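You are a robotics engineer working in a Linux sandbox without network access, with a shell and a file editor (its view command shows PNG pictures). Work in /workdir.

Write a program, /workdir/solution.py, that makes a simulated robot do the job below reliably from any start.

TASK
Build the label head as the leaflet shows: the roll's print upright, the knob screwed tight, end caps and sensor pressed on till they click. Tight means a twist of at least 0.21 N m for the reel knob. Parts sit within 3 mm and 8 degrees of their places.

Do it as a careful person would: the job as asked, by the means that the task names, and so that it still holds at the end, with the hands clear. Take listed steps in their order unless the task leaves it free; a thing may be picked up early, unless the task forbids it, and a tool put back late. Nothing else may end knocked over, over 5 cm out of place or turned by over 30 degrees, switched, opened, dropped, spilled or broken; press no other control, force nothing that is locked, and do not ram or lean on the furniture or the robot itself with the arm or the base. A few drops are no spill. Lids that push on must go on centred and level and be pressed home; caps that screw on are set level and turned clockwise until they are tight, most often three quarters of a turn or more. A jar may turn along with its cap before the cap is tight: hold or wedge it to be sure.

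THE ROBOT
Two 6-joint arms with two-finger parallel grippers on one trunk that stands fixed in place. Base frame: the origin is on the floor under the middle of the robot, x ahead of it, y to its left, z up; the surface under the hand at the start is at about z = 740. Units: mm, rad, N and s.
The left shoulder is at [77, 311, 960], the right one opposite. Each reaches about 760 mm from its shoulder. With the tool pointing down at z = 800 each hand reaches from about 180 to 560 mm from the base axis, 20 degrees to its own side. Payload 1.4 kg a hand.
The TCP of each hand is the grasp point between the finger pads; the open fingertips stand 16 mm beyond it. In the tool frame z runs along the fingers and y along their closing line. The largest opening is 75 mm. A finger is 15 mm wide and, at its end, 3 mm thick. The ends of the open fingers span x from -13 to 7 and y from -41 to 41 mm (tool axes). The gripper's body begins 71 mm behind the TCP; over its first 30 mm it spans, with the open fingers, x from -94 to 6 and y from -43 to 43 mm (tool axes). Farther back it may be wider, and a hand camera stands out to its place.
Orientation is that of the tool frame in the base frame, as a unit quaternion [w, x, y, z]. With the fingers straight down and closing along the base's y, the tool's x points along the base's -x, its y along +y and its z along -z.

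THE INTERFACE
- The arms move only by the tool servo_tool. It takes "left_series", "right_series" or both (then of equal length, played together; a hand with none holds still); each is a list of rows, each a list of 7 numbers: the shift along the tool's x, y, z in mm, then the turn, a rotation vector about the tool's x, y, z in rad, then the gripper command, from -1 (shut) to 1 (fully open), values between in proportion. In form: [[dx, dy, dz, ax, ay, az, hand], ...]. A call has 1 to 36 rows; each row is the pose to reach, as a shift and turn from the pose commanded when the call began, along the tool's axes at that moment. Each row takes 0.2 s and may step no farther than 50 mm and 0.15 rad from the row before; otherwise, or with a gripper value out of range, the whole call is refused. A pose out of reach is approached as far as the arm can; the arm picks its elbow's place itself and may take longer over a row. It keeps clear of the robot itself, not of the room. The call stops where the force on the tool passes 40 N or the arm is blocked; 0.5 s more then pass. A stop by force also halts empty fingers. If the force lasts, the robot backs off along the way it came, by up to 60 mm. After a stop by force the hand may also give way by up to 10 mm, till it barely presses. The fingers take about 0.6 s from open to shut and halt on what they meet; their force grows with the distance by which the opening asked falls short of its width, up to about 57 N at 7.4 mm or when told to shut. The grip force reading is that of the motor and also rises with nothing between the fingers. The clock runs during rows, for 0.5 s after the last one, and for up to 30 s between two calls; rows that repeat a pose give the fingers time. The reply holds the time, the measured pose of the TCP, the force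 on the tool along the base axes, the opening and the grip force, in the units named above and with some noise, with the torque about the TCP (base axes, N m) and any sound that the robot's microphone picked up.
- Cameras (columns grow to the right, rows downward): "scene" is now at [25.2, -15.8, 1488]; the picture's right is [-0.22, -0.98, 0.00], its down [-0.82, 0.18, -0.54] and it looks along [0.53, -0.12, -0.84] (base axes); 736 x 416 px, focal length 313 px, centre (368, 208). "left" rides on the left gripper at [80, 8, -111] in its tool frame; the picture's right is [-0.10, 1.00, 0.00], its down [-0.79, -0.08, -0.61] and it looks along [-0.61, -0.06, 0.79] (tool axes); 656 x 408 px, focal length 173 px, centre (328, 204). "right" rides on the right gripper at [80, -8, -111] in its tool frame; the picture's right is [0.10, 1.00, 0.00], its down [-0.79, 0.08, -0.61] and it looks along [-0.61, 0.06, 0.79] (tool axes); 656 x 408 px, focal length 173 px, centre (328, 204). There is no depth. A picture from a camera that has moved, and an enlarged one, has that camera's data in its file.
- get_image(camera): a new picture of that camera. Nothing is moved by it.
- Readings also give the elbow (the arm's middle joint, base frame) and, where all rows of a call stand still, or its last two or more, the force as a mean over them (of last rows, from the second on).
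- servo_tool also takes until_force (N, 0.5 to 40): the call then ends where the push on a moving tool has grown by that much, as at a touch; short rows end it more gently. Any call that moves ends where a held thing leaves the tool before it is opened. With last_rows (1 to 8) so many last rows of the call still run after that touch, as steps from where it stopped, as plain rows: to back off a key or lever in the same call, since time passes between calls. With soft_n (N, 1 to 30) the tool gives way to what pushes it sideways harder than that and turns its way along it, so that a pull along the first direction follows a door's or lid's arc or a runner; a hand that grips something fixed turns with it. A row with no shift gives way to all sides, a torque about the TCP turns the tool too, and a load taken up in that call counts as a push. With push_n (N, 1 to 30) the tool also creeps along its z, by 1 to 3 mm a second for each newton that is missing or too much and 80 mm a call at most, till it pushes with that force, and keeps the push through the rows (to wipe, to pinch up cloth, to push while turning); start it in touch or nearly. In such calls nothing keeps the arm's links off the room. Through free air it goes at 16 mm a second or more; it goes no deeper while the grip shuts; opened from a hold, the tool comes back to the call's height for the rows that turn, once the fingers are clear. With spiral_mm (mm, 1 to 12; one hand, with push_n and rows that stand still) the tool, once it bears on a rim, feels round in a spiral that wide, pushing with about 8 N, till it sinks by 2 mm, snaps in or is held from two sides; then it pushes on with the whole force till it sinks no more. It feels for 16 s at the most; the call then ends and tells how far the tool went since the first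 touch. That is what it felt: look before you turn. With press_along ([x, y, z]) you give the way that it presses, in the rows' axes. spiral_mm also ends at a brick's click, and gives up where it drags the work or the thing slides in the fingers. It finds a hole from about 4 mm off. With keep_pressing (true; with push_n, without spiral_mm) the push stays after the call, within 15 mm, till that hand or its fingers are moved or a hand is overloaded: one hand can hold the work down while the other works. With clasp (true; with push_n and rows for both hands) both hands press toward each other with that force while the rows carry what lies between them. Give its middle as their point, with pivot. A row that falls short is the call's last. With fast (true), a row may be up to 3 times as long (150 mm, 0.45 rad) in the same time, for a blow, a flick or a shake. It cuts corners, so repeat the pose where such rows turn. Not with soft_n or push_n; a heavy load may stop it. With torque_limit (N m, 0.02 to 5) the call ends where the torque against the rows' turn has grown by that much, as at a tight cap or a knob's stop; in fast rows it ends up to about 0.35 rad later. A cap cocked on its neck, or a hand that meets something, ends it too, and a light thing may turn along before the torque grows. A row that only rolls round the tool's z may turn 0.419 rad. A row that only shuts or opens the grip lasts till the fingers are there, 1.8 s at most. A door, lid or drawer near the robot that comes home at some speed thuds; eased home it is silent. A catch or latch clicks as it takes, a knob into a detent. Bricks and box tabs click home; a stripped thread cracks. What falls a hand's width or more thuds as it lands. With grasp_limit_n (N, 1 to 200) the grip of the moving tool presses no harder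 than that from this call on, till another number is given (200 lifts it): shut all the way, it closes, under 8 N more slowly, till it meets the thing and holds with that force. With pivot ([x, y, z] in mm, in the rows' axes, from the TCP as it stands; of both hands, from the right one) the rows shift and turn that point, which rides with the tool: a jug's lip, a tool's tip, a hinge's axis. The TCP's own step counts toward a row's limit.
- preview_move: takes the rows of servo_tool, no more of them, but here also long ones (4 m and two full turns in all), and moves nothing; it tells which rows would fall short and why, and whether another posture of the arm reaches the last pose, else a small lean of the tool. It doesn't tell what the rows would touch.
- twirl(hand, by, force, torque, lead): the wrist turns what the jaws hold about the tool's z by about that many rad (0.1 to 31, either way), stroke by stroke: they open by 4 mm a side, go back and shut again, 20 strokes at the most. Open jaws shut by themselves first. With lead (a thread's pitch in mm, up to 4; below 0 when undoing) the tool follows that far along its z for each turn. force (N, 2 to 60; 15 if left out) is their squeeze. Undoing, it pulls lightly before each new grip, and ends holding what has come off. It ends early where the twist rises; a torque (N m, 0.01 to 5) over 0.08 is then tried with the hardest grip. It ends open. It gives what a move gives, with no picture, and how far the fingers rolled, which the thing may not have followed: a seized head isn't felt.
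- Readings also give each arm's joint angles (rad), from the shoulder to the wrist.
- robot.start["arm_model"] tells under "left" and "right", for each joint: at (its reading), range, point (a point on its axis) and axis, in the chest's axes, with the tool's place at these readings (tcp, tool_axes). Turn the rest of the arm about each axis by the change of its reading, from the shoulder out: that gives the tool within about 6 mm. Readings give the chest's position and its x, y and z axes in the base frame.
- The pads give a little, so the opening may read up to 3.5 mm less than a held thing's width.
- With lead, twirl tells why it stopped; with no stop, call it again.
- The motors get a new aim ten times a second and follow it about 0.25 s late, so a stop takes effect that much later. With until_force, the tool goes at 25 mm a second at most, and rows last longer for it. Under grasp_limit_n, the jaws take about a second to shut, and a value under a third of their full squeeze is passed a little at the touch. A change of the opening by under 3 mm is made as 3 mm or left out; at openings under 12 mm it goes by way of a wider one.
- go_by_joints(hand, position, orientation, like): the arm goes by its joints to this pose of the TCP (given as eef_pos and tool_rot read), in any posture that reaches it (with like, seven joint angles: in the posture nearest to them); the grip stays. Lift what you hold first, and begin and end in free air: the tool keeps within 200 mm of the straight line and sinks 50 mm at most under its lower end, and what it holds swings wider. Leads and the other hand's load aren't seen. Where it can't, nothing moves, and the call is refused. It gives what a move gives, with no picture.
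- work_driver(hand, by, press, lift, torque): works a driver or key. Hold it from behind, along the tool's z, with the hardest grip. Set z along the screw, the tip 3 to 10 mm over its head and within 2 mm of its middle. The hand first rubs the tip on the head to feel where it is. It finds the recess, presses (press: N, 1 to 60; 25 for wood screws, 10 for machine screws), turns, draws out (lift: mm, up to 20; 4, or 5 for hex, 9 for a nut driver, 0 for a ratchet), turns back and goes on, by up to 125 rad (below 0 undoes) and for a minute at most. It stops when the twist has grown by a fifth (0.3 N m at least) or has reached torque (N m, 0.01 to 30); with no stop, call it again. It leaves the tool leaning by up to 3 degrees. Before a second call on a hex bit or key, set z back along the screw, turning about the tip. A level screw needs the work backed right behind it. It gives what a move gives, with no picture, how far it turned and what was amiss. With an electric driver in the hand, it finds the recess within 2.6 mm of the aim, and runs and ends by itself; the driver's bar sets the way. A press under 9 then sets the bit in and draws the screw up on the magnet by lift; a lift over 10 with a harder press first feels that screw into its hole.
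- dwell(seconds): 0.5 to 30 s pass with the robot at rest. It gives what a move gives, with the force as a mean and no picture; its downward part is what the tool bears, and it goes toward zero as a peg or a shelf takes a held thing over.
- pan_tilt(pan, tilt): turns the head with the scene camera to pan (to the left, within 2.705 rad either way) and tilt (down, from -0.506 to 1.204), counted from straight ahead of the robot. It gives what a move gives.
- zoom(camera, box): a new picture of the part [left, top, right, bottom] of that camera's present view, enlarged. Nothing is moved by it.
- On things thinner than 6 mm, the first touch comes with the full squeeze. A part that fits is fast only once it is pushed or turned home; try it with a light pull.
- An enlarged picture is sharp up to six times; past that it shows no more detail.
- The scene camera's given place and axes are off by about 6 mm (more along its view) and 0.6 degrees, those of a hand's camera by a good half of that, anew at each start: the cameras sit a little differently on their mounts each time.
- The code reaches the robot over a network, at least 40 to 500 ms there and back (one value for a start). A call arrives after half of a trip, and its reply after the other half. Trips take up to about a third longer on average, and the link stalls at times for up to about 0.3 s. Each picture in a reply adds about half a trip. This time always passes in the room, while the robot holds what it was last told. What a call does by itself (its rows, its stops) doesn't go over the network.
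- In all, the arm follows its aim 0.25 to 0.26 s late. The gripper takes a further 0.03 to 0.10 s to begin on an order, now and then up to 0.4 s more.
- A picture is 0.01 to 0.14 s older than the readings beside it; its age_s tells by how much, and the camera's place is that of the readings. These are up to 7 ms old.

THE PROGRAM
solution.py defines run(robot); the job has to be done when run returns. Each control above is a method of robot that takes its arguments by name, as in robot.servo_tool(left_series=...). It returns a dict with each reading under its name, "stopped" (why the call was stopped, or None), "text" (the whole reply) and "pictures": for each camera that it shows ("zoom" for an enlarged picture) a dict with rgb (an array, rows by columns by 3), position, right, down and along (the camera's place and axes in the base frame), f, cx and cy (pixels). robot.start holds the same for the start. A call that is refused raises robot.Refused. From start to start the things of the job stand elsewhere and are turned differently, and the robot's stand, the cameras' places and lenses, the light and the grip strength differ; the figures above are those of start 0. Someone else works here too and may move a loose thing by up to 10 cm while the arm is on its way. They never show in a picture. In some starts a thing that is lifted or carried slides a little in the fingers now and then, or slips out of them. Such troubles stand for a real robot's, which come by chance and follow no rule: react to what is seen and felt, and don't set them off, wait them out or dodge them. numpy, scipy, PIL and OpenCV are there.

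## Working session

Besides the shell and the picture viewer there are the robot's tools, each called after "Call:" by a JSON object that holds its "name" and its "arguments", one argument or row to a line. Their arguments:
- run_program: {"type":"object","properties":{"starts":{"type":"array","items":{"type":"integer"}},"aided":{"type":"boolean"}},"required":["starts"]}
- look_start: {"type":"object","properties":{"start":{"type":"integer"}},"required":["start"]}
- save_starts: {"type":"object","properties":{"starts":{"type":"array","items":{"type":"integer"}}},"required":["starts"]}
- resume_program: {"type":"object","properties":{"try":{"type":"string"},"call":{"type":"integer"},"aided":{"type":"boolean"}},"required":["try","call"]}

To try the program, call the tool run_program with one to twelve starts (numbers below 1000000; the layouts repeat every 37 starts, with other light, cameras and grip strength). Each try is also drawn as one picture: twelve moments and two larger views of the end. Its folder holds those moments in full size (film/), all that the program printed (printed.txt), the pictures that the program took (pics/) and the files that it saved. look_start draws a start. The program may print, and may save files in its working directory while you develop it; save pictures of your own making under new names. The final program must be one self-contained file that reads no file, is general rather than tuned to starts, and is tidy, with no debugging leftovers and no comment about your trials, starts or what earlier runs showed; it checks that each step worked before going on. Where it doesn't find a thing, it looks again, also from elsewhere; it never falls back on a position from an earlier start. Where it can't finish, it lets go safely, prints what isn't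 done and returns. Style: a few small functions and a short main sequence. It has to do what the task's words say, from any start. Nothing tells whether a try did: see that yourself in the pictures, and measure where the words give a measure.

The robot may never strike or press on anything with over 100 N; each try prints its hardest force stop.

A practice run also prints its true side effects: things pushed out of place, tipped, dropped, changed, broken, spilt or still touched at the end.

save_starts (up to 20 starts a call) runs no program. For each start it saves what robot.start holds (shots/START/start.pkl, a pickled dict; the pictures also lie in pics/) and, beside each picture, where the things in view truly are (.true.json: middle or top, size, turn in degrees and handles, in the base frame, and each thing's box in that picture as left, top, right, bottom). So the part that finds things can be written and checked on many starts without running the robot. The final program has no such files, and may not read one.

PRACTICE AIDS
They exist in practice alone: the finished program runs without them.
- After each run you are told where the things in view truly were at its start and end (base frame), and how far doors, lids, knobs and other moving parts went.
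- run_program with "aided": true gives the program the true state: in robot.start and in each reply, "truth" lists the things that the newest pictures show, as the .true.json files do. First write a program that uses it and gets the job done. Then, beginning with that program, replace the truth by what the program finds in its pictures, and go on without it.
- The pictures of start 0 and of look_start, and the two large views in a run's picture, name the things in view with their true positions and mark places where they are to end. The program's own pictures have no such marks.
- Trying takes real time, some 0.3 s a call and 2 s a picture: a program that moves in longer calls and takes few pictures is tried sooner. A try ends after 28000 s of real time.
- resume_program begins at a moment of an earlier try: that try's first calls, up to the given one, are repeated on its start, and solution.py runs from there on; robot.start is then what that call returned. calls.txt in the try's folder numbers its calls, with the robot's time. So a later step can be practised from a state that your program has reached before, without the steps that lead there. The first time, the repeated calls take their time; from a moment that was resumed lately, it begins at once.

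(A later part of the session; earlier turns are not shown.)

```bash
cd /workdir && ls && cat dev/mk.sh dev/final.sh && wc -l src/*.py && diff -r src src_039 | head -150
```

```text
__pycache__
dev
pics
runs
shots
solution.py
src
src_022
src_025
src_031
src_035
src_036
src_039
src_v1
start0
#!/bin/bash
cd /workdir && cat src/*.py "$@" dev/snap.py dev/logwrap.py > solution.py && python -m py_compile solution.py
#!/bin/bash
cd /workdir && cat src/*.py | grep -v '#DBG' > dev/final.py && python dev/lint.py dev/final.py
   21 src/00_head.py
  147 src/10_geometry.py
  118 src/15_parts.py
  136 src/20_vision.py
  189 src/30_arm.py
  159 src/35_finding.py
  168 src/40_bench.py
  299 src/50_planning.py
   48 src/55_calibration.py
  291 src/60_handling.py
   77 src/65_screwing.py
  104 src/70_main.py
 1757 total
diff -r src/10_geometry.py src_039/10_geometry.py
20,22d19
< DOWN = pose(turn=(0, np.pi, 0))
< 
< 
diff -r src/15_parts.py src_039/15_parts.py
44d43
<     bite: float = 3.7  # how far it has to sink from its entry to be on for certain
80,86d78
<     def discredit(self, at):
<         """What speaks against a pose that it was wrongly taken to have before."""
<         return 0.12 * sum(norm(apply(at, self.shape.middle) - wrong) < 20 for wrong in self.wrong_places)
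< 
<     def turned_over(self, at):
<         return at @ pose(UP * self.shape.height) @ DOWN
< 
107,108c99,100
<         Part("back end cap", cap, BLUE, (*BACK_PIN, COLLAR + 42), 69.5, 8, bite=5, has_top=True, clicks=True),
<         Part("front end cap", cap, BLUE, (*FRONT_PIN, COLLAR + 42), 69.5, 8, bite=5, has_top=True, clicks=True),
---
>         Part("back end cap", cap, BLUE, (*BACK_PIN, COLLAR + 42), 69.5, 8, has_top=True, clicks=True),
>         Part("front end cap", cap, BLUE, (*FRONT_PIN, COLLAR + 42), 69.5, 8, has_top=True, clicks=True),
116c108
<              GREEN, (*SOCKET, DECK), 23, 22, bite=2.7, period=180, has_top=True, clicks=True)]
---
>              GREEN, (*SOCKET, DECK), 23, 22, period=180, has_top=True, clicks=True)]
diff -r src/30_arm.py src_039/30_arm.py
2a3
> DOWN = pose(turn=(0, np.pi, 0))
diff -r src/35_finding.py src_039/35_finding.py
125c125
<     return at if shares[1] >= shares[0] else part.turned_over(at)
---
>     return at if shares[1] >= shares[0] else at @ pose(UP * part.shape.height) @ DOWN
diff -r src/40_bench.py src_039/40_bench.py
49,52d48
<     def neighbours(self, part):
<         """The solids of the parts that are mounted beside this one."""
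<         return [s for p in self.parts if p.done and p.seat[:2] != part.seat[:2] for s in placed(p.shape.solids, p.at)]
< 
129,140d124
<     def on_its_pin(self, eye, table, part):
<         """The pose of the part on or over its seat that best explains a close view, and how well."""
<         seat = self.plate @ pose(part.seat)
<         view = eye.look(apply(seat, part.shape.middle + UP * part.over / 2), part.shape.radius + part.over / 2 + 30)
<         view.blinds += self.neighbours(part)
<         mask, spread = colour_mask(view, table, part.colour), doubt((7, 7, 2), 2)
<         fits = [fit([view], part.shape, shifted(seat, UP * lift), spread) for lift in np.arange(0, part.over + 4, 4)]
<         at, borne = best_fit((at, likeness(view, part, mask, at, borne) - part.discredit(at)) for at, borne in fits)
<         print("  on pin", part.name, (inv(seat) @ at)[:3, 3], np.degrees(rotvec(inv(seat) @ at)), round(borne, 2))  #DBG
<         snap("pin", view, [(part.shape, at)])  #DBG
<         return at, borne
< 
145,149d128
<             at, best = self.on_its_pin(eye, table, part) if part.astray else (None, 0)
<             if best > 0.6:
<                 part.at = at
<                 part.started = at[2, 2] > 0.98 and at[2, 3] < TABLE + part.entry - part.bite
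<                 continue
160c139
<                 borne -= part.discredit(at)
---
>                 borne -= 0.12 * sum(norm(apply(at, part.shape.middle) - wrong) < 20 for wrong in part.wrong_places)
diff -r src/50_planning.py src_039/50_planning.py
134c134
<         places[1] = spin(bearing(part.at[:, 0]), places[1][:3, 3])
---
>         places[1][:3, :3] = part.at[:3, :3]
diff -r src/60_handling.py src_039/60_handling.py
15,21d14
< def look_alikes(part, at):
<     """Other poses in which the part has much the same outline, and by how much each has to fit better."""
<     if part.period == 90 and stands(at):
<         return [(at @ spin(turn), 0.01) for turn in (-45, -30, -15, 15, 30)]
<     return [(part.turned_over(at), 0.06)] if part.has_top and not part.started else []
< 
< 
33,36c26,30
<     for guess, margin in look_alikes(part, at):
<         other, better = fit([view], part.shape, guess, fine, rough=False)
<         print("  turn", part.name, round(borne, 2), round(better, 2))  #DBG
<         if better > borne + margin:
---
>     if part.period == 90 and stands(at):  # only its hole shows how it is turned
>         turned = [at @ spin(turn) for turn in (-45, -30, -15, 15, 30)]
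>         other, better = best_fit(fit([view], part.shape, guess, fine, rough=False) for guess in turned)
>         print("  turn", round(borne, 2), round(better, 2), round(bearing((inv(at) @ other)[:, 0])))  #DBG
>         if better > borne + 0.01:
45c39
<     if strayed or np.degrees(norm(rotvec(inv(expected) @ at))) > (14 if part.period else 90):
---
>     if strayed or part.period and angle_between(at[:3, 0], expected[:3, 0]) > 14:
223c217
<         if foot[2] < part.over - part.bite and norm(foot[:2]) < 5.5:
---
>         if foot[2] < part.over - 2.7 and norm(foot[:2]) < 5.5:
260c254,255
<     views[1].blinds += bench.neighbours(part)
---
>     neighbours = [p for p in bench.parts if p.done and p.seat[:2] != part.seat[:2]]
>     views[1].blinds += [solid for p in neighbours for solid in placed(p.shape.solids, p.at)]
```

```bash
cd /workdir && cp -r src src_041 && cat src/00_head.py src/10_geometry.py src/15_parts.py src/20_vision.py
```

```text
"""Builds the label head as its leaflet shows. Lengths are in mm, angles in degrees unless they are joints."""
from contextlib import suppress
from copy import copy
from dataclasses import dataclass, replace
from functools import cached_property, lru_cache

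import cv2
import numpy as np
from numpy.linalg import inv, norm
from scipy.optimize import least_squares
from scipy.spatial import ConvexHull
from scipy.spatial.transform import Rotation
from scipy.stats import theilslopes

cv2.setNumThreads(1)


class Trouble(Exception):
    """A step did not work out."""


# ---------------------------------------------------------------- poses and shapes

UP = np.array([0.0, 0.0, 1.0])


def rot(vector):
    return cv2.Rodrigues(np.asarray(vector, float))[0]


def rotvec(R):
    return Rotation.from_matrix(R[:3, :3]).as_rotvec()


def pose(at=(0, 0, 0), turn=(0, 0, 0)):
    T = np.eye(4)
    T[:3, :3], T[:3, 3] = rot(turn), at
    return T


DOWN = pose(turn=(0, np.pi, 0))


def spin(degrees, at=(0, 0, 0)):
    return pose(at, UP * np.radians(degrees))


def apply(T, points):
    return np.asarray(points, float) @ T[:3, :3].T + T[:3, 3]


def shifted(T, by):
    return pose(by) @ T


def between(a, b, share):
    return shifted(a, share * (b - a)[:3, 3]) @ pose(turn=share * rotvec(inv(a) @ b))


def steps_to(start, goal, shift, turn):
    count = int(max(norm((goal - start)[:3, 3]) / shift, norm(rotvec(inv(start) @ goal)) / turn)) + 1
    return [between(start, goal, (k + 1) / count) for k in range(count)]


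def bearing(vector):
    return np.degrees(np.arctan2(vector[1], vector[0]))


def angle_between(a, b):
    return np.degrees(np.arctan2(norm(np.cross(a, b)), np.dot(a, b)))


def hull(points):
    """The convex hull of the points as rows [normal, offset]; inside, all rows give less than zero."""
    return np.unique(ConvexHull(points).equations.round(5), axis=0)


def depth_in(planes, points):
    return -(points @ planes[:, :3].T + planes[:, 3]).max(axis=-1)


def hidden(points, eye, solids):
    """Which of the points lie behind one of the convex solids, as seen from the eye."""
    behind = np.zeros(len(points), bool)
    for planes in solids:
        start = planes[:, :3] @ eye + planes[:, 3] + 0.15
        slope = (points - eye) @ planes[:, :3].T
        cut = -start / np.where(abs(slope) < 1e-9, 1e-9, slope)
        enter = np.where(slope <= -1e-9, cut, 0).max(axis=1)
        behind |= np.maximum(enter, 0) < np.minimum(np.where(slope > -1e-9, cut, 1).min(axis=1), 1)
    return behind


class Prism:
    """An upright cylinder (size: radius) or box (size: two half widths); without height, a mere outline."""

    def __init__(self, size, bottom, top=None, at=(0, 0)):
        self.size, self.bottom, self.top = size, bottom, bottom if top is None else top
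        self.at, self.round = np.array(at, float), np.isscalar(size)
        self.solid = self.top > self.bottom

    def outline(self, z, step):
        """Points round the outline at height z, and its directions there."""
        if self.round:
            a = np.linspace(0, 2 * np.pi, max(12, int(6.3 * self.size / step)), endpoint=False)
            return (np.c_[self.at + self.size * np.c_[np.cos(a), np.sin(a)], 0 * a + z],
                    np.c_[-np.sin(a), np.cos(a), 0 * a])
        corners = np.c_[self.corners(), [z] * 4]
        return stack(line(corners[k - 1], corners[k], step) for k in range(4))

    def corners(self):
        if self.round:
            return self.outline(0, self.size / 4)[0][:, :2]
        return self.at + np.array([[1, 1], [-1, 1], [-1, -1], [1, -1]]) * self.size

    def vertices(self):
        return np.array([[*c, z] for c in self.corners() for z in (self.bottom, self.top)])

    def edges(self, eye, step):
        found = [self.outline(z, step) for z in {self.bottom, self.top}]
        if self.top - self.bottom > 5:
            uprights = self.corners()
            if self.round:
                to_eye = eye[:2] - self.at
                half = np.arccos(min(1, self.size / max(norm(to_eye), 1e-6)))
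                a = np.radians(bearing(to_eye)) + np.array([half, -half])
                uprights = self.at + self.size * np.c_[np.cos(a), np.sin(a)]
            found += [line([*c, self.bottom], [*c, self.top], step) for c in uprights]
        return stack(found)


def line(a, b, step):
    a, b = np.array(a), np.array(b)
    count = max(2, int(norm(b - a) / step))
    return a + np.outer((np.arange(count) + 0.5) / count, b - a), np.tile((b - a) / norm(b - a), (count, 1))


def stack(pairs):
    return tuple(np.concatenate(column) for column in zip(*pairs))


class Shape:
    """A rigid thing made of prisms, with ribs that stand out so far from them; its origin is the middle of its foot."""

    def __init__(self, *prisms, ribs=0.0):
        self.prisms, self.ribs = prisms, ribs
        bodies = [p for p in prisms if p.solid]
        self.vertices = np.concatenate([p.vertices() for p in bodies])
        self.solids = [hull(p.vertices()) for p in bodies]
        self.height = self.vertices[:, 2].max()
        self.radius = norm(self.vertices[:, :2], axis=1).max()
        self.middle = UP * self.height / 2
        self.cloud = np.concatenate([p.outline(z, 8)[0] for p in bodies for z in np.arange(p.top, p.bottom, -15)])

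    def edges(self, eye, step):
        points, along = stack(p.edges(eye, step) for p in self.prisms)
        seen = ~hidden(points, eye, self.solids)
        return points[seen], along[seen]


def grid(*ranges):
    return np.stack(np.meshgrid(*ranges, indexing="ij"), axis=-1).reshape(-1, len(ranges)).astype(float)


def placed(solids, T):
    return [planes @ inv(T) for planes in solids]


# ---------------------------------------------------------------- the kit

TABLE = 740.0
DECK, COLLAR = 16.0, 19.0  # heights of the plate's face and of its collars over the table
SPINDLE, BACK_PIN, FRONT_PIN = (-90, 20), (-12, 40), (-30, -45)
SHAFT, POST, SOCKET, DOWELS = (45, 25), (106, 36), (30, -45), (100, -45)

PLATE = Shape(
    Prism((139, 74), 5.7, DECK),
    Prism(12, DECK, COLLAR, SPINDLE), Prism(4, COLLAR, 91.2, SPINDLE),
    Prism(8, DECK, COLLAR, BACK_PIN), Prism(4, COLLAR, 68.5, BACK_PIN),
    Prism(8, DECK, COLLAR, FRONT_PIN), Prism(4, COLLAR, 68.5, FRONT_PIN),
    Prism(12, DECK, COLLAR, SHAFT), Prism((5, 5), COLLAR, 53.4, SHAFT),
    Prism(18, DECK, COLLAR, POST), Prism(12.4, COLLAR, 53.2, POST),
    Prism(3, DECK, 37.5, (84, -45)), Prism(3, DECK, 37.5, (116, -45)),
    Prism((20.2, 12.2), DECK, 23.1, SOCKET), Prism((17.5, 9.5), 23.1, at=SOCKET))
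PLATE_FACE = grid(np.arange(-130, 131, 20), np.arange(-60, 61, 20), [DECK])
LEAFLET = Shape(Prism((0.3, 210), 0, 297))
LEAFLET_FACE = grid([0], np.arange(-210, 211, 14), np.arange(0, 300, 18))

# Colours are ranges of log(red / green), log(blue / green) and log(green), each counted from the table's own.
BARE = (-0.12, 0.15), (-0.07, 0.07), (-0.9, 0.4)
PALE = (0.15, 0.5), (-0.12, 0.12), (-0.55, 1.0)
WHITE = (0.17, 0.5), (-0.12, 0.12), (-0.05, 1.0)
GREY = (0.18, 0.5), (-0.08, 0.12), (-0.7, 0.2)
BLACK = (0.08, 0.5), (-0.08, 0.12), (-2.2, -0.25)
YELLOW = (0.25, 0.62), (-1.2, -0.16), (-0.4, 1.0)
BROWN = (0.25, 0.68), (-0.55, -0.14), (-1.6, 0.25)
ORANGE = (0.62, 1.1), (-0.8, -0.16), (-0.7, 0.4)
RED = (0.75, 1.7), (-0.22, 0.1), (-1.9, -0.3)
BLUE = (-0.6, 0.2), (0.28, 1.0), (-1.4, 0.1)
GREEN = (-0.7, 0.05), (-0.8, -0.22), (-1.3, 0.3)
DULL = PALE, GREY, BLACK  # these are the plate's colours too


@dataclass(eq=False)
class Part:
    name: str
    shape: Shape
    colour: tuple
    seat: tuple  # its foot on the plate
    entry: float  # the height of its foot where it meets what takes it
    hold: float  # the pads' height on it
    bite: float = 3.7  # how far it has to sink from its entry to be on for certain
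    floor: float = 0  # the fingers stay above this height on it
    period: int = 0  # the turn after which it fits again; 0 if it is round
    squeeze: float = 50  # N
    has_top: bool = False  # it can stand upside down, and has another outline then
    clicks: bool = False
    pitch: float = 0  # of its thread
    at: np.ndarray = None  # its pose, if known
    wrong_places: tuple = ()  # where its middle was taken to be, and was not
    astray: bool = False  # it may have fallen anywhere, and may lean on something
    started: bool = False  # it is on its pin or thread, and lifting it would lift the plate
    clicked: bool = False
    done: bool = False

    @property
    def over(self):
        return self.entry - self.seat[2]

    @property
    def corners(self):
        return apply(self.at, self.shape.vertices)

    @property
    def middle(self):
        return apply(self.at, self.shape.middle)

    @property
    def on_deck(self):
        return self.corners[:, 2].min() > TABLE + DECK / 2

    def lose(self):
        """Forgets its pose, which has proved wrong."""
        self.wrong_places += (self.middle,)
        self.astray |= self.started or len(self.wrong_places) > 1
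        self.at, self.started = None, False

    def discredit(self, at):
        """What speaks against a pose that it was wrongly taken to have before."""
        return 0.12 * sum(norm(apply(at, self.shape.middle) - wrong) < 20 for wrong in self.wrong_places)

    def turned_over(self, at):
        return at @ pose(UP * self.shape.height) @ DOWN

    def width(self, grip):
        """How wide it is between the fingers."""
        return np.ptp(self.shape.vertices[self.shape.vertices[:, 2] >= self.floor] @ grip[:3, 1])


def kit():
    """The parts in the leaflet's order."""
    roller = Shape(Prism(10, 0.5, 41.3), Prism(4.55, 41.7), Prism(4.55, 0.1))
    cap = Shape(Prism(9, 0, 12), Prism(7, 12, 14), Prism(4, 0))
    return [
        Part("reel hub", Shape(Prism(37.5, 0, 3), Prism(12.4, 3, 43), Prism(11.4, 44), Prism(4.5, 43.3)),
             BLACK, (*SPINDLE, COLLAR), 92, 24, floor=3.1),
        Part("label roll", Shape(Prism(28.9, 0, 40), *[Prism(r, z) for r in (13, 15.7) for z in (0, 40)]),
             YELLOW, (*SPINDLE, COLLAR + 3), COLLAR + 44, 20, squeeze=30),
        Part("reel disc", Shape(Prism(37.5, 0, 3), Prism(12.6, 3, 14.6), Prism(4.5, 14.6)),
             GREY, (*SPINDLE, COLLAR + 44.3), 92, 10.5, floor=3.1),
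        Part("reel knob", Shape(Prism(9, 0, 5), Prism(15.55, 5, 16.35), Prism(4.3, 16.35), Prism(4.3, 0), ribs=0.45),
             ORANGE, (*SPINDLE, COLLAR + 59.3), 92, 9, has_top=True, pitch=1.25),
        Part("back guide roller", roller, PALE, (*BACK_PIN, COLLAR), 69.5, 18),
        Part("front guide roller", roller, PALE, (*FRONT_PIN, COLLAR), 69.5, 18),
        Part("back end cap", cap, BLUE, (*BACK_PIN, COLLAR + 42), 69.5, 8, bite=5, has_top=True, clicks=True),
        Part("front end cap", cap, BLUE, (*FRONT_PIN, COLLAR + 42), 69.5, 8, bite=5, has_top=True, clicks=True),
        Part("card core", Shape(Prism(16.5, 0, 41.6), Prism(13, 41.6)),
             BROWN, (*POST, COLLAR), 54.5, 20, squeeze=10),
        Part("drive roller", Shape(Prism(16, 0.8, 41), Prism((5.5, 5.5), 41.8)),
             RED, (*SHAFT, COLLAR), 54.5, 18, period=90),
        Part("peel block", Shape(Prism((25.9, 8.9), 0, 41.7), *[Prism(3.6, 41.7, at=(x, 0)) for x in (16, -16)]),
             PALE, (*DOWELS, DECK), 38.5, 18, period=180),
        Part("gap sensor", Shape(Prism((16.8, 8.8), 0, 16), *[Prism((16.8, 3), 16, 47.2, (0, y)) for y in (-5.8, 5.8)]),
             GREEN, (*SOCKET, DECK), 23, 22, bite=2.7, period=180, has_top=True, clicks=True)]


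# ---------------------------------------------------------------- fitting shapes to pictures

class View:
    """A picture and its camera; `camera` is the camera's pose in the frame that things are fitted in."""

    def __init__(self, picture):
        self.rgb, self.f = picture["rgb"], picture["f"]
        self.centre = np.array([picture["cx"], picture["cy"]]) - 0.5
        self.camera = pose(picture["position"])
        self.camera[:3, :3] = Rotation.from_matrix(
            np.array([picture["right"], picture["down"], picture["along"]]).T).as_matrix()
        self.size = np.array(self.rgb.shape[1::-1])
        self.smooth = cv2.GaussianBlur(np.sqrt(self.rgb.astype(np.float32) * 255), (0, 0), 1.0)
        self.blinds = []

    def project(self, points):
        local = (points - self.camera[:3, 3]) @ self.camera[:3, :3]
        return local[..., :2] / np.maximum(local[..., 2:], 1) * self.f + self.centre

    def on_plane(self, pixels, z):
        rays = np.c_[(np.atleast_2d(pixels) - self.centre) / self.f, np.ones(len(np.atleast_2d(pixels)))]
        rays = rays @ self.camera[:3, :3].T
        return self.camera[:3, 3] + rays * (z - self.camera[2, 3]) / np.minimum(rays[:, 2:], -1e-3)

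    def inside(self, pixels, rim=3):
        return ((pixels > rim) & (pixels < self.size - 1 - rim)).all(axis=-1)

    @cached_property
    def edge_distance(self):
        """For each of eight directions, the distance to the nearest edge that runs across it."""
        dx, dy = (cv2.Sobel(self.smooth, cv2.CV_32F, *order) for order in ((1, 0), (0, 1)))
        strongest = np.hypot(dx, dy).argmax(axis=2)[..., None]
        dx, dy = (np.take_along_axis(d, strongest, 2)[..., 0] for d in (dx, dy))
        floor = max(6.0, 2.0 * np.median(np.hypot(dx, dy)))
        edges = cv2.Canny((8 * dx).astype(np.int16), (8 * dy).astype(np.int16), 8 * floor, 16 * floor, L2gradient=True)
        sector = np.arctan2(dy, dx) / np.pi * 8
        return np.array([cv2.distanceTransform(np.uint8((edges == 0) | (abs((sector - k + 4) % 8 - 4) > 1)),
                                               cv2.DIST_L2, 3) for k in range(8)])

    @property
    def edges(self):
        return np.uint8(self.edge_distance.min(axis=0) == 0)

    def visible_edges(self, shape, T, count):
        """Points on those edges of the shape at T that are in sight, and the edges' normals in the picture."""
        eye = self.camera[:3, 3]
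        points, along = shape.edges(apply(inv(T), eye), (6 * shape.radius + shape.height) * 2 / count)
        world = apply(T, points)
        pixels = self.project(world)
        runs = self.project(world + 0.1 * along @ T[:3, :3].T) - pixels
        seen = self.inside(pixels) & ~hidden(world, eye, self.blinds) & (norm(runs, axis=1) > 1e-6)
        runs = runs[seen] / norm(runs[seen], axis=1, keepdims=True)
        return points[seen], np.c_[-runs[:, 1], runs[:, 0]]

    def edge_offsets(self, pixels, normals, reach):
        """How far along each normal the likeliest edge lies, and how clear it is (0 to 1)."""
        steps = np.arange(-2 * reach - 1.5, 2 * reach + 1.6, 0.5)
        probes = (pixels[:, None] + normals[:, None] * steps[:, None]).astype(np.float32)
        profile = cv2.remap(self.smooth, probes, None, cv2.INTER_CUBIC, borderMode=cv2.BORDER_REPLICATE)
        slope = norm(profile[:, 2:] - profile[:, :-2], axis=2)
        before, here, after, steps = slope[:, :-2], slope[:, 1:-1], slope[:, 2:], steps[2:-2]
        clear = here ** 2 / (here ** 2 + 3.0 ** 2) * ((here >= before) & (here > after))
        best = np.arange(len(pixels)), (clear * here ** 0.3 * np.exp(-0.5 * (steps / reach) ** 2)).argmax(axis=1)
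        bend = np.minimum(before[best] - 2 * here[best] + after[best], -1e-6)
        return steps[best[1]] + np.clip(0.25 * (before[best] - after[best]) / bend, -0.5, 0.5), clear[best]


def moved(points, pivot, changes):
    """The points under each of the changes [turn about the pivot, shift]."""
    turns = Rotation.from_rotvec(changes[:, :3]).as_matrix()
    return (points - pivot) @ turns.transpose(0, 2, 1) + pivot + changes[:, None, 3:]


def change_pose(change, pivot):
    return pose(pivot + change[3:], change[:3]) @ pose(-pivot)


def doubt(turn, shift, axes=np.eye(3)):
    """The spread of a pose: degrees about and mm along the given axes."""
    return np.kron(np.eye(2), axes[:3, :3]) * np.r_[np.radians(np.ones(3) * turn), np.ones(3) * shift]


def search(view, shape, T, spread, pivot, rounds=5, tries=400):
    """A rough change of pose, in units of the spread, that lays the shape's edges on the picture's, and how well."""
    points, normals = view.visible_edges(shape, T, 130)
    if len(points) < 12:
        return np.zeros(6), 0.0
    points = apply(T, points)
    sector = np.round(np.arctan2(normals[:, 1], normals[:, 0]) / np.pi * 8).astype(int) % 8
    dice = np.random.default_rng(0)
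    guesses = dice.normal(size=(3 * tries, 6)) * 1.2
    for left in range(rounds, 0, -1):
        pixels = view.project(moved(points, pivot, guesses @ spread.T))
        slack = np.clip(0.3 * np.median(norm(pixels[:40] - pixels[0], axis=2)), 2.5, 2.5 * left)
        column, row = np.clip(np.round(pixels), 0, view.size - 1).astype(int).transpose(2, 0, 1)
        match = np.maximum(0, 1 - view.edge_distance[sector, row, column] / slack).mean(axis=1)
        best = guesses[np.argsort(0.004 * (guesses ** 2).sum(axis=1) - match)[:14]]
        scatter = dice.normal(size=(tries, 6)) * 0.35 * guesses.std(axis=0) * dice.random((tries, 1))
        guesses = np.r_[best, best[dice.integers(0, len(best), tries)] + scatter]
    return best[0], match.max()


def fit(views, shape, guess, spread, pivot=None, rough=True):
    """The pose of the shape that best explains the views, and the share of its edges that they bear out."""
    pivot = apply(guess, shape.middle) if pivot is None else pivot
    u = search(views[0], shape, guess, spread, pivot)[0] if rough else np.zeros(6)
    ribs = shape.ribs * views[0].f / norm((guess - views[0].camera)[:3, 3])
    for reach in np.maximum((4, 3, 2, 1.5, 1.5, 1), ribs):
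        T = change_pose(spread @ u, pivot) @ guess
        rows, misses, weights = [np.eye(6)], [-u], [np.ones(6)]
        for view in views:
            points, normals = view.visible_edges(shape, T, 400)
            if len(points) < 12:
                continue
            pixels = view.project(moved(apply(guess, points), pivot, (u + 0.01 * np.eye(7, 6, -1)) @ spread.T))
            offsets, clear = view.edge_offsets(pixels[0], normals, reach)
            rows.append(((pixels[1:] - pixels[0]) * normals).sum(axis=2).T / 0.01)
            misses.append(offsets)
            weights.append(0.25 * clear)
        if len(rows) == 1:
            return guess, 0.0
        rows, misses, weights = (np.concatenate(a) for a in (rows, misses, weights))
        step = np.zeros(6)
        for _ in range(4):
            trust = weights / (1 + ((misses - rows @ step) / (0.5 * reach)) ** 2)
            trust[:6] = 1
            step = np.linalg.solve((rows.T * trust) @ rows, (rows.T * trust) @ misses)
        u = u + step
    borne = (weights > 0.1) & (abs(misses - rows @ step) < 1.2 * reach)
    return change_pose(spread @ u, pivot) @ guess, borne[6:].mean()


def best_fit(results):
    return max(results, key=lambda result: result[1])
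```

```bash
cd /workdir && cat src/30_arm.py src/35_finding.py src/40_bench.py
```

```text
# ---------------------------------------------------------------- the arms

LINKS = [(0, 0, 0), (20, 0, 0), (0, 0, 264), (245, 0, 60), (0, 0, -74), (0, 0, 0)]
HINGES = np.eye(3)[[2, 1, 1, 1, 0, 2]]
FLANGE = pose((-44, 0, -166.3)) @ DOWN
UPPER_ARM, FOREARM, STRAIGHT = 264.0, np.hypot(245, 60), -np.arctan2(245, 60)
LIMITS = np.array([[-1.3, -1.53, STRAIGHT, -3.1, -1.53, -2.05],  # of the left arm
                   [2.5, 2.05, 1.48, -0.035, 1.53, 2.05]])
ELBOW = 2
STIFFNESS = np.array([80.0, 80, 80, 10, 10, 10])  # N m a rad
OPEN = 75.0


def chain(base, joints):
    frames = [pose(base)]
    for link, hinge, angle in zip(LINKS, HINGES, joints):
        frames.append(frames[-1] @ pose(link, hinge * angle))
    return frames[1:]


def forward(base, joints):
    return chain(base, joints)[-1] @ FLANGE


def inverse(base, tools):
    """The joint angles for any number of tool poses; the elbow's is under its limit where they are too far."""
    wrist = tools @ inv(FLANGE)
    x, y, z = np.moveaxis(wrist[..., :3, 3] - base, -1, 0)
    yaw = np.arctan2(y, x)
    ahead = np.cos(yaw)[..., None] * wrist[..., 0, :3] + np.sin(yaw)[..., None] * wrist[..., 1, :3]
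    aside = np.cos(yaw)[..., None] * wrist[..., 1, :3] - np.sin(yaw)[..., None] * wrist[..., 0, :3]
    pitch = np.arctan2(ahead[..., 2], wrist[..., 2, 2])
    out, up = np.hypot(x, y) + 74 * np.sin(pitch) - 20, z + 74 * np.cos(pitch)
    cosine = (out ** 2 + up ** 2 - UPPER_ARM ** 2 - FOREARM ** 2) / (2 * UPPER_ARM * FOREARM)
    bend = np.arccos(np.clip(cosine, -1, 1)) - np.maximum(cosine - 1, 0)
    shoulder = np.arctan2(out, up) - np.arctan2(FOREARM * np.sin(bend), UPPER_ARM + FOREARM * np.cos(bend))
    return np.stack([yaw, shoulder, bend + STRAIGHT, pitch - shoulder - bend - STRAIGHT,
                     -np.arcsin(np.clip(aside[..., 2], -1, 1)), np.arctan2(aside[..., 0], aside[..., 1])], axis=-1)


@lru_cache(None)
def hand_pieces(gap):
    """The corners of the convex pieces of a hand, in its tool frame: the two blades first."""
    def slab(side, *rows):
        return np.array([(x, side * (gap / 2 + y), z) for z, back, front, thick in rows
                         for x in (back, front) for y in (0, thick)])
    blades = [slab(side, (16, -5, 7, 3), (-18, -38, 7, 10)) for side in (1, -1)]
    roots = [slab(side, (-18, -38, 7, 10), (-42, -72, 7, 24), (-60, -94, 7, 27)) for side in (1, -1)]
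    camera = np.array([(x, y, z) for x, z in ((102, -124), (80, -104), (60, -125), (85, -145)) for y in (-28, 28)])
    return blades + roots + [grid((-94, 7), (-45, 45), (-101, -60)), grid((-80, -10), (-34, 34), (-215, -101)),
                             grid((-10, 80), (-14, 14), (-134, -116)), camera]


@lru_cache(None)
def hand_solids(gap):
    return [hull(piece) for piece in hand_pieces(gap)]


class Arm:
    """One arm. Poses going in and out are true ones: the errors of its readings are calibrated away."""

    def __init__(self, robot, name):
        self.robot, self.name, self.side = robot, name, 1 if name == "left" else -1
        self.base = np.array([60.0, 300.0 * self.side, 960.0])
        self.limits = np.sort(LIMITS * (self.side, 1, 1, 1, 1, 1), axis=0)
        self.errors = np.zeros(15)  # six joints' zeros, the shift of the base, the camera's turn and shift
        self.opening = OPEN
        self.load = self.source = None  # the held part, and the pose from which it was taken
        self.grip = self.span = None  # the tool's pose in that part's frame, and the gap that it keeps
        self.failures = []  # the poses at which the present step has gone wrong
        self.misses = [np.zeros(3)] * 2  # how far ahead and to the left of where it saw their places parts have gone on
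        self.note(robot.start)
        self.command = self.reading  # the pose that it was last told
        self.aim = self.reading  # the reading at which that would leave it here, in free air
        self.lens = View(robot.start["pictures"][name])
        self.mount = inv(self.reading) @ self.lens.camera

    def note(self, reply):
        w, *xyz = reply[self.name + "_tool_rot"]
        self.reading = pose(reply[self.name + "_eef_pos"], Rotation.from_quat([*xyz, w]).as_rotvec())
        self.gap = reply[self.name + "_finger_gap"]
        if self.load and any(sound in (reply.get("heard") or "") for sound in ("snap", "click")):
            self.load.clicked = True
        if reply.get("heard"): print("    HEARD", reply["heard"])  #DBG
        self.force, self.torque = np.array(reply[self.name + "_contact_force"]), np.array(reply[self.name + "_torque"])
        return reply

    def true_tool(self, reading, errors):
        joints = inverse(self.base, reading)
        return forward(self.base + errors[6:9], joints + errors[:6]) @ inv(forward(self.base, joints)) @ reading

    def true_camera(self, reading, errors):
        return self.true_tool(reading, errors) @ self.mount @ pose(errors[12:], errors[9:12])

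    @property
    def tool(self):
        return self.true_tool(self.reading, self.errors)

    @property
    def held(self):
        return self.tool @ inv(self.grip)

    def joints(self, tools):
        return inverse(self.base + self.errors[6:9], tools)

    def slack(self, tools):
        """How far each joint stays from its limits, in rad."""
        joints = self.joints(tools) - self.errors[:6]
        return np.minimum(joints - self.limits[0], self.limits[1] - joints)

    def as_read(self, tool):
        reading = tool
        for _ in range(3):
            reading = reading @ inv(self.true_tool(reading, self.errors)) @ tool
        return reading

    def pressing(self, tool, force, at, twist=0.0):
        """The pose to aim at for the soft joints to press down at a point, and to twist about it, from a held pose."""
        base, joints = self.base + self.errors[6:9], self.joints(tool)
        torques = [T[:3, :3] @ hinge @ (np.cross(at - T[:3, 3], -UP * force) / 1000 + UP * twist)
                   for T, hinge in zip(chain(base, joints), HINGES)]
        return forward(base, np.clip(joints + torques / STIFFNESS, *(self.limits + self.errors[:6])))

    def follow(self, path, rest=0, touching=False, **options):
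        """Runs through the poses. Unless it is touching something, where it then rests corrects its later aims."""
        aims = [self.aim]
        for goal in path:
            aims += steps_to(aims[-1], self.as_read(goal), 48, 0.145)
        aims = aims[1:] + aims[-1:] * rest
        for first in range(0, len(aims), 36):
            steps = [inv(self.aim) @ T for T in aims[first:first + 36]]
            rows = [[*T[:3, 3].tolist(), *rotvec(T).tolist(), self.opening / OPEN * 2 - 1] for T in steps]
            reply = self.note(self.robot.servo_tool(**{self.name + "_series": rows}, **options))
            self.aim, self.command = self.aim @ steps[-1], self.command @ steps[-1]
            if reply["stopped"] or "out of reach" in reply["text"]:
                print("    STOPPED", reply["stopped"], reply["text"][-300:].replace("\n", " | "))  #DBG
                self.aim = self.command = self.reading
                break
        if self.load and self.opening == 0 and self.gap < self.span - 5:
            self.load.astray, self.load = True, None
            raise Trouble("it slipped out of the fingers")
        if not touching:
            self.command = between(self.command, self.reading, 0.08)
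            self.aim = between(self.aim, self.reading, 0.5 if norm((self.aim - self.reading)[:3, 3]) < 8 else 1)
        return reply

    def move(self, goal, step=20.0, rest=0, **options):
        """Goes straight to a pose."""
        return self.follow(steps_to(self.true_tool(self.aim, self.errors), goal, step, 0.1), rest, **options)

    def set_opening(self, opening, **options):
        self.opening = min(opening, OPEN)
        return self.follow([], 3, True, **options)

    def look(self, around=None, radius=None):
        """A picture of the hand's camera; enlarged if a place is given."""
        self.lens.camera = self.true_camera(self.reading, self.errors)
        view = take(self.robot, self.name, self.lens, around, radius)
        self.reading = view.camera @ inv(self.mount)
        view.camera = self.true_camera(self.reading, self.errors)
        view.blinds = placed(hand_solids(round(self.gap))[:6], self.tool)
        return view


class Head:
    """The scene camera."""

    def __init__(self, robot):
        self.robot, self.lens, self.error = robot, None, np.eye(4)

    def look(self, around=None, radius=None):
        view = take(self.robot, "scene", self.lens, around, radius)
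        view.camera = view.camera @ self.error
        if around is None:
            self.lens = view
        return view


def take(robot, camera, lens, around, radius):
    """A picture of all that a camera shows, or an enlarged one of a place; `lens` is an earlier whole view."""
    if around is None:
        return View(robot.get_image(camera=camera)["pictures"][camera])
    depth = max(apply(inv(lens.camera), around)[2], 40)
    half = np.clip(radius * lens.f / depth, lens.size[1] / 12, lens.size[1] / 2) * lens.size / lens.size[1]
    middle = np.clip(lens.project(around), half, lens.size - half)
    box = np.round(np.r_[middle - half, middle + half]).astype(int).tolist()
    return View(robot.zoom(camera=camera, box=box)["pictures"]["zoom"])


# ---------------------------------------------------------------- finding things on the table

FLAT, LEANING = doubt((0.01, 0.01, 8), (5, 5, 0.3)), doubt(9, (10, 10, 4))
MAP_STEP, MAP_CORNER, MAP_SIZE = 4.0, np.array([100.0, -800.0]), (200, 400)
MAP = grid(*[MAP_CORNER[k] + MAP_STEP * np.arange(MAP_SIZE[k]) for k in (0, 1)], [TABLE])


def table_colour(view):
    pixels = view.project(grid(np.arange(250, 700, 10), np.arange(-450, 450, 10), [TABLE]))
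    column, row = np.round(pixels[view.inside(pixels)]).astype(int).T
    samples = np.log(view.rgb[row, column] + 8.0)
    return np.median(samples[samples[:, 1] - samples[:, 0] > 0.15], axis=0)


def colour_mask(view, table, colour):
    red, green, blue = np.moveaxis(np.log(cv2.GaussianBlur(view.rgb, (0, 0), 0.6) + 8.0) - table, -1, 0)
    return np.uint8(np.logical_and.reduce([(low < value) & (value < high) for value, (low, high)
                                           in zip((red - green, blue - green, green), colour)]))


def from_above(view, mask, height=0.0):
    pixels = view.project(MAP + UP * height).reshape(*MAP_SIZE, 2).astype(np.float32)
    return cv2.remap(mask, pixels, None, cv2.INTER_NEAREST)


def silhouette(view, points, margin=0):
    mask = np.zeros(view.rgb.shape[:2], np.uint8)
    cv2.fillConvexPoly(mask, cv2.convexHull(np.round(view.project(points)).astype(np.int32)), 1)
    return cv2.dilate(mask, np.ones((2 * margin + 1,) * 2, np.uint8))


def tracing(view, shape, T):
    """The edges of the shape that are in sight, as a mask some pixels wide."""
    mask = np.zeros(view.rgb.shape[:2], np.uint8)
    column, row = np.round(view.project(apply(T, view.visible_edges(shape, T, 4000)[0]))).astype(int).T
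    mask[row, column] = 1
    return cv2.dilate(mask, np.ones((7, 7)))


def blobs(view, mask, least, most):
    """The middles of the mask's patches that cover between so many square mm, the largest first."""
    _, _, stats, middles = cv2.connectedComponentsWithStats(mask)
    depth = apply(inv(view.camera), view.on_plane(middles, TABLE + 20))[:, 2]
    area = stats[:, cv2.CC_STAT_AREA] * (depth / view.f) ** 2
    return [middles[k] for k in np.argsort(-area) if k and least < area[k] < most]


def rough_plate(view, table):
    """The pose, up to a half turn, of the pale patch that has the plate's outline."""
    pale = from_above(view, colour_mask(view, table, PALE), DECK).astype(np.float32)
    offsets = grid(*[np.arange(-46, 47) * MAP_STEP] * 2, [0])
    best = []
    for yaw in range(0, 180, 4):
        beyond = (abs(apply(spin(-yaw), offsets)[:, :2]) - (139, 74)).max(axis=1).reshape(93, 93)
        within, rim = beyond < 0, (beyond > 3) & (beyond < 20)
        score = cv2.filter2D(pale, -1, np.float32(within / within.sum() - rim / rim.sum()))
        best.append((score.max(), yaw, score.argmax()))
    _, yaw, cell = max(best)
    return spin(yaw, MAP[cell])


def largest_patch(mask):
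    outline = max(cv2.findContours(mask, cv2.RETR_EXTERNAL, cv2.CHAIN_APPROX_NONE)[0], key=cv2.contourArea)
    return cv2.drawContours(0 * mask, [outline], 0, 1, -1)


def table_top(view, table):
    """The table's top in the picture, with all that stands on it."""
    bare = largest_patch(cv2.morphologyEx(colour_mask(view, table, BARE), cv2.MORPH_OPEN, np.ones((7, 7))))
    return cv2.erode(cv2.fillConvexPoly(0 * bare, cv2.convexHull(cv2.findNonZero(bare)), 1), np.ones((5, 5)))


def find_leaflet(view, table, plate):
    """The pose of the leaflet's face."""
    paper = colour_mask(view, table, WHITE) & table_top(view, table)
    paper &= ~silhouette(view, apply(plate, PLATE.vertices), 1)
    patch = largest_patch(cv2.morphologyEx(paper, cv2.MORPH_CLOSE, np.ones((3, 3))))
    for operation in (cv2.MORPH_CLOSE, cv2.MORPH_OPEN):
        patch = cv2.morphologyEx(patch, operation, np.ones((15, 15)))
    columns = np.flatnonzero(patch.any(axis=0))
    foot = view.on_plane(np.c_[columns, len(patch) - 0.5 - patch[::-1, columns].argmax(axis=0)], TABLE)
    slope, x, *_ = theilslopes(foot[:, 0], foot[:, 1])
    foot = foot[abs(foot[:, 0] - x - slope * foot[:, 1]) < 15]
    rough = spin(-bearing((1, slope)), (foot[0] + foot[-1]) / 2) @ pose(turn=(0, np.radians(25), 0))
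    return fit([view], LEAFLET, rough, doubt((0.3, 1, 3), (8, 12, 1)), rough[:3, 3])[0]


def resting(part, turn):
    """The part turned so, with its middle over the origin and its lowest point at z = 0."""
    at = turn @ pose(-part.shape.middle)
    return shifted(at, -UP * apply(at, part.shape.vertices)[:, 2].min())


def upright(part, step=15):
    return [spin(yaw) for yaw in range(0, max(part.period, 1), step)]


def lying(part, step=15):
    turns = (90, 0) if part.astray and part.period == 180 else (90,)
    sides = [pose(turn=(0, np.pi / 2, 0)) @ spin(turn) for turn in turns]
    return [resting(part, spin(yaw) @ side) for side in sides for yaw in range(0, 360, step)] if part.floor == 0 else []


def inverted(part):
    return [resting(part, rest @ DOWN) for rest in upright(part)] if part.has_top else []


def leaning(part):
    return [resting(part, spin(yaw) @ pose(turn=(0, np.radians(tilt), 0)) @ rest)
            for yaw, tilt in grid(range(0, 360, 30), range(10, 180, 20)) for rest in upright(part, 45)]


def stands(at):
    return at[2, 2] > 0.9


def read_print(view, mask, part, at):
    """The roll's pose, turned over if its yellow band is not the upper one."""
    shares = []
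    for z in (5, 35):
        ring = Prism(29.3, z).outline(z, 3)[0]
        ring = ring[~hidden(ring, apply(inv(at), view.camera[:3, 3]), part.shape.solids)]
        column, row = np.clip(np.round(view.project(apply(at, ring))), 0, view.size - 1).astype(int).T
        shares.append(mask[row, column].sum() / max(len(ring), 1))
    return at if shares[1] >= shares[0] else part.turned_over(at)


def likeness(view, part, mask, at, borne):
    """How well the part at a pose explains a view, given its colour's mask and the share of its edges borne out."""
    corners = apply(at, part.shape.vertices)
    top = silhouette(view, corners[corners[:, 2] > corners[:, 2].max() - 6])
    borne *= min(1.0, (mask & top).sum() / (0.3 * top.sum() + 1))
    if not part.astray:
        return borne - 0.1 * (not stands(at))
    edges = view.edges & silhouette(view, corners)  # any way up is likely, so edges that are not its own must tell
    own = (edges & tracing(view, part.shape, at)).sum() / (edges.sum() + 1)
    print("      ", round(borne, 2), round(own, 2), apply(at, part.shape.middle).round(), at[2, :3].round(2))  #DBG
    return borne * (0.45 + 0.55 * own)


def identify(view, part, mask, place, floor):
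    """The pose of the part on a floor that best explains what is seen at a place, and how well."""
    results = []
    for family in (upright, lying, inverted, leaning)[:3 + part.astray]:
        spread, guesses = LEANING if family is leaning else FLAT, []
        for rest in family(part):
            top = apply(rest, part.shape.vertices)[:, 2].max()
            height = top / 2 if part.astray else top if part.colour is PALE else part.floor or 0.7 * top
            guess = shifted(rest, view.on_plane(view.project(place), floor + height)[0] - UP * height)
            middle = apply(guess, part.shape.middle)
            change, match = search(view, part.shape, guess, spread, middle, 3, 60)
            guesses.append((match, change_pose(spread @ change, middle) @ guess))
        for _, guess in sorted(guesses, key=lambda rated: -rated[0])[:10 if family is leaning else 4]:
            at, borne = fit([view], part.shape, guess, spread / 2)
            results.append((at, likeness(view, part, mask, at, borne) - 0.06 * (family is leaning)))
    at, borne = best_fit(results)
    return read_print(view, mask, part, at) if part.colour is YELLOW else at, borne


# ---------------------------------------------------------------- what is known of the bench

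# Points on the robot's own stand and shoulders.
STAND = np.r_[grid([168], np.arange(-420, 421, 15), np.arange(805, 906, 10)),
              grid((100, 134), np.arange(-420, 421, 20), (860, 900)),
              grid((70, 115), (-345, -320, -300, -280, -255, 255, 280, 300, 320, 345), (920, 950, 980, 1010))]


class Bench:
    def __init__(self, robot):
        self.robot, self.parts = robot, kit()
        self.head, self.arms = Head(robot), [Arm(robot, "left"), Arm(robot, "right")]
        self.plate = self.leaflet = None  # their poses
        self.free = None  # for each cell of the map, how far the bare table reaches round it

    def other(self, arm):
        return self.arms[arm is self.arms[0]]

    def obstacles(self, without=None):
        clouds = [STAND] + [apply(p.at, p.shape.cloud) for p in self.known() if p is not without]
        if self.plate is not None:
            clouds += [apply(self.plate, np.r_[PLATE.cloud, PLATE_FACE]), apply(self.leaflet, LEAFLET_FACE)]
        return np.concatenate(clouds)

    def solids_near(self, part):
        """The solids of the plate and of the other parts that may hide a part, a little enlarged."""
        solids = [s for p in self.known() if p.name != part.name for s in placed(p.shape.solids, p.at)]
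        solids += placed(PLATE.solids[int(part.on_deck):], self.plate)
        return [planes - (0, 0, 0, 2) for planes in solids if depth_in(planes, part.middle) > -150]

    def supposing(self, poses):
        """The bench as it would be with some parts at other poses."""
        other = copy(self)
        other.parts = [replace(p, at=poses[p]) if p in poses else p for p in self.parts]
        return other

    def known(self):
        return [p for p in self.parts if p.at is not None]

    def loose(self):
        return [p for p in self.known() if not (p.done or p.started)]

    def missing(self):
        return [p for p in self.parts if p.at is None]

    def mounted_solids(self, plate):
        return [s for p in self.parts if p.done for s in placed(p.shape.solids, plate @ inv(self.plate) @ p.at)]

    def neighbours(self, part):
        """The solids of the parts that are mounted beside this one."""
        return [s for p in self.parts if p.done and p.seat[:2] != part.seat[:2] for s in placed(p.shape.solids, p.at)]

    def move_plate(self, seen):
        plate = spin(bearing(seen[:, 0]), (*seen[:2, 3], TABLE))
        for part in self.parts:
            if part.done or part.started:
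                part.at = plate @ inv(self.plate) @ part.at
        self.plate = plate

    def fit_plate(self, view, guess):
        view.blinds = self.mounted_solids(guess)
        seen, _ = fit([view], PLATE, guess, doubt((0.6, 0.6, 2), 6))
        view.blinds = self.mounted_solids(seen)
        return fit([view], PLATE, seen, doubt(1, 10), rough=False)

    def find_plate(self):
        """Finds the plate and the leaflet, and levels the scene camera by the plate."""
        for pan in (0.0, 0.15, -0.15):
            self.robot.pan_tilt(pan=pan, tilt=1.0)
            whole = self.head.look()
            rough = rough_plate(whole, table_colour(whole))
            for guesses in ([] if self.plate is None else [[self.plate]]) + [[rough, rough @ spin(180)]]:
                view = self.head.look(guesses[0][:3, 3] + 30 * UP, 150)
                seen, borne = best_fit(self.fit_plate(view, guess) for guess in guesses)
                print("  find plate", seen[:3, 3].round(1), round(borne, 2))  #DBG
                if borne > 0.65:
                    self.move_plate(seen)
                    levelling = inv(view.camera) @ self.plate @ inv(seen) @ view.camera
                    self.head.error, whole.camera = self.head.error @ levelling, whole.camera @ levelling
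                    self.leaflet = find_leaflet(whole, table_colour(whole), self.plate)
                    return whole
        raise Trouble("the plate is not to be seen")

    def sight_leaflet(self):
        """An enlarged view of the leaflet's foot, before which pale parts are hard to make out."""
        foot = self.leaflet[:3, 3]
        view = self.head.look(foot, 140)
        self.leaflet, _ = fit([view], LEAFLET, self.leaflet, doubt((0.2, 0.5, 1), (3, 3, 0.5)), foot, rough=False)
        return view

    def uncovered(self, view, with_deck=False):
        """Where the view shows neither the leaflet nor the plate with its parts."""
        covers = [apply(self.leaflet, grid([0], (-220, 220), (0, 310)))] + [p.corners for p in self.parts if p.done]
        covers += [] if with_deck else [apply(self.plate, grid((-141, 141), (-76, 76), (4, DECK)))]
        return 1 - np.bitwise_or.reduce([silhouette(view, cover, 1) for cover in covers])

    def strays(self, eye):
        """The places on and beside the plate that show edges which nothing known explains."""
        view = eye.look(self.plate[:3, 3] + 30 * UP, 170)
        seen, _ = self.fit_plate(view, self.plate)
        known = [tracing(view, PLATE, seen)] + [silhouette(view, p.corners, 3) for p in self.known()]
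        around = silhouette(view, apply(seen, grid((-170, 170), (-105, 105), (0, 50)))) & self.uncovered(view, True)
        unexplained = view.edges & around & ~np.bitwise_or.reduce(known)
        patches = cv2.morphologyEx(unexplained, cv2.MORPH_CLOSE, np.ones((21, 21)))
        return [view.on_plane(spot, TABLE + 30)[0] for spot in blobs(view, patches, 60, 9000)[:6]]

    def take_stock(self, whole):
        """Maps the bare table, and forgets the place of each loose part that has left it."""
        table = table_colour(whole)
        bare = from_above(whole, colour_mask(whole, table, BARE) & table_top(whole, table))
        self.free = cv2.distanceTransform(cv2.medianBlur(bare, 3), cv2.DIST_L2, 3) * MAP_STEP
        in_sight = self.uncovered(whole)
        for part in self.loose():
            patch = silhouette(whole, part.corners) & in_sight
            if (colour_mask(whole, table, part.colour) & patch).sum() < 0.06 * patch.sum() - 1:
                part.at = None

    def spots(self, eye, whole, table, part):
        """Where a whole view may show the part: pixels within the arms' reach that no known part covers."""
        radius, anywhere = part.shape.radius, part.astray and part.colour not in DULL
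        mask = colour_mask(whole, table, part.colour) & self.uncovered(whole, anywhere) & table_top(whole, table)
        spots = blobs(whole, mask, 0.5 * radius ** 2, 6 * radius * max(radius, part.shape.height))
        if part.astray and part.colour in DULL:
            spots += [spot for spot in map(whole.project, self.strays(eye)) if whole.inside(spot)]
        covers = [silhouette(whole, p.corners) for p in self.known()]
        return [spot for spot in spots if not any(cover[round(spot[1]), round(spot[0])] for cover in covers)
                and min(norm(whole.on_plane(spot, TABLE + 20) - arm.base) for arm in self.arms) <= 850]

    def on_its_pin(self, eye, table, part):
        """The pose of the part on or over its seat that best explains a close view, and how well."""
        seat = self.plate @ pose(part.seat)
        view = eye.look(apply(seat, part.shape.middle + UP * part.over / 2), part.shape.radius + part.over / 2 + 30)
        view.blinds += self.neighbours(part)
        mask, spread = colour_mask(view, table, part.colour), doubt((7, 7, 2), 2)
        fits = [fit([view], part.shape, shifted(seat, UP * lift), spread) for lift in np.arange(0, part.over + 4, 4)]
        at, borne = best_fit((at, likeness(view, part, mask, at, borne) - part.discredit(at)) for at, borne in fits)
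        print("  on pin", part.name, (inv(seat) @ at)[:3, 3], np.degrees(rotvec(inv(seat) @ at)), round(borne, 2))  #DBG
        snap("pin", view, [(part.shape, at)])  #DBG
        return at, borne

    def seek(self, eye, whole):
        """Looks for the parts whose place is not known, in a whole view of the head or a hand."""
        table, close_ups = table_colour(whole), {}
        for part in sorted(self.missing(), key=lambda p: -p.shape.radius):
            at, best = self.on_its_pin(eye, table, part) if part.astray else (None, 0)
            if best > 0.6:
                part.at = at
                part.started = at[2, 2] > 0.98 and at[2, 3] < TABLE + part.entry - part.bite
                continue
            best = 0.5
            for spot in self.spots(eye, whole, table, part):
                place = whole.on_plane(spot, TABLE + 20)[0]
                key = next((key for key in close_ups if norm(spot - key) < 5), tuple(spot))
                view = close_ups[key] = close_ups.get(key) or eye.look(place, 75)
                on_deck = part.astray and (abs(apply(inv(self.plate), place)[:2]) < (145, 80)).all()
                if part.astray:
                    view.blinds = view.blinds + placed(PLATE.solids[1:], self.plate) + self.mounted_solids(self.plate)
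                mask = colour_mask(view, table, part.colour) & self.uncovered(view, part.astray)
                at, borne = identify(view, part, mask, place, TABLE + DECK * on_deck)
                borne -= part.discredit(at)
                print("  seek", part.name, place.round(), round(borne, 2), at[:3, 3].round(), round(at[2, 2], 1))  #DBG
                if part.astray: snap("stray", view, [(part.shape, at)])  #DBG
                if borne > best:
                    best, part.at = borne, at
                if best > 0.78:
                    break
```

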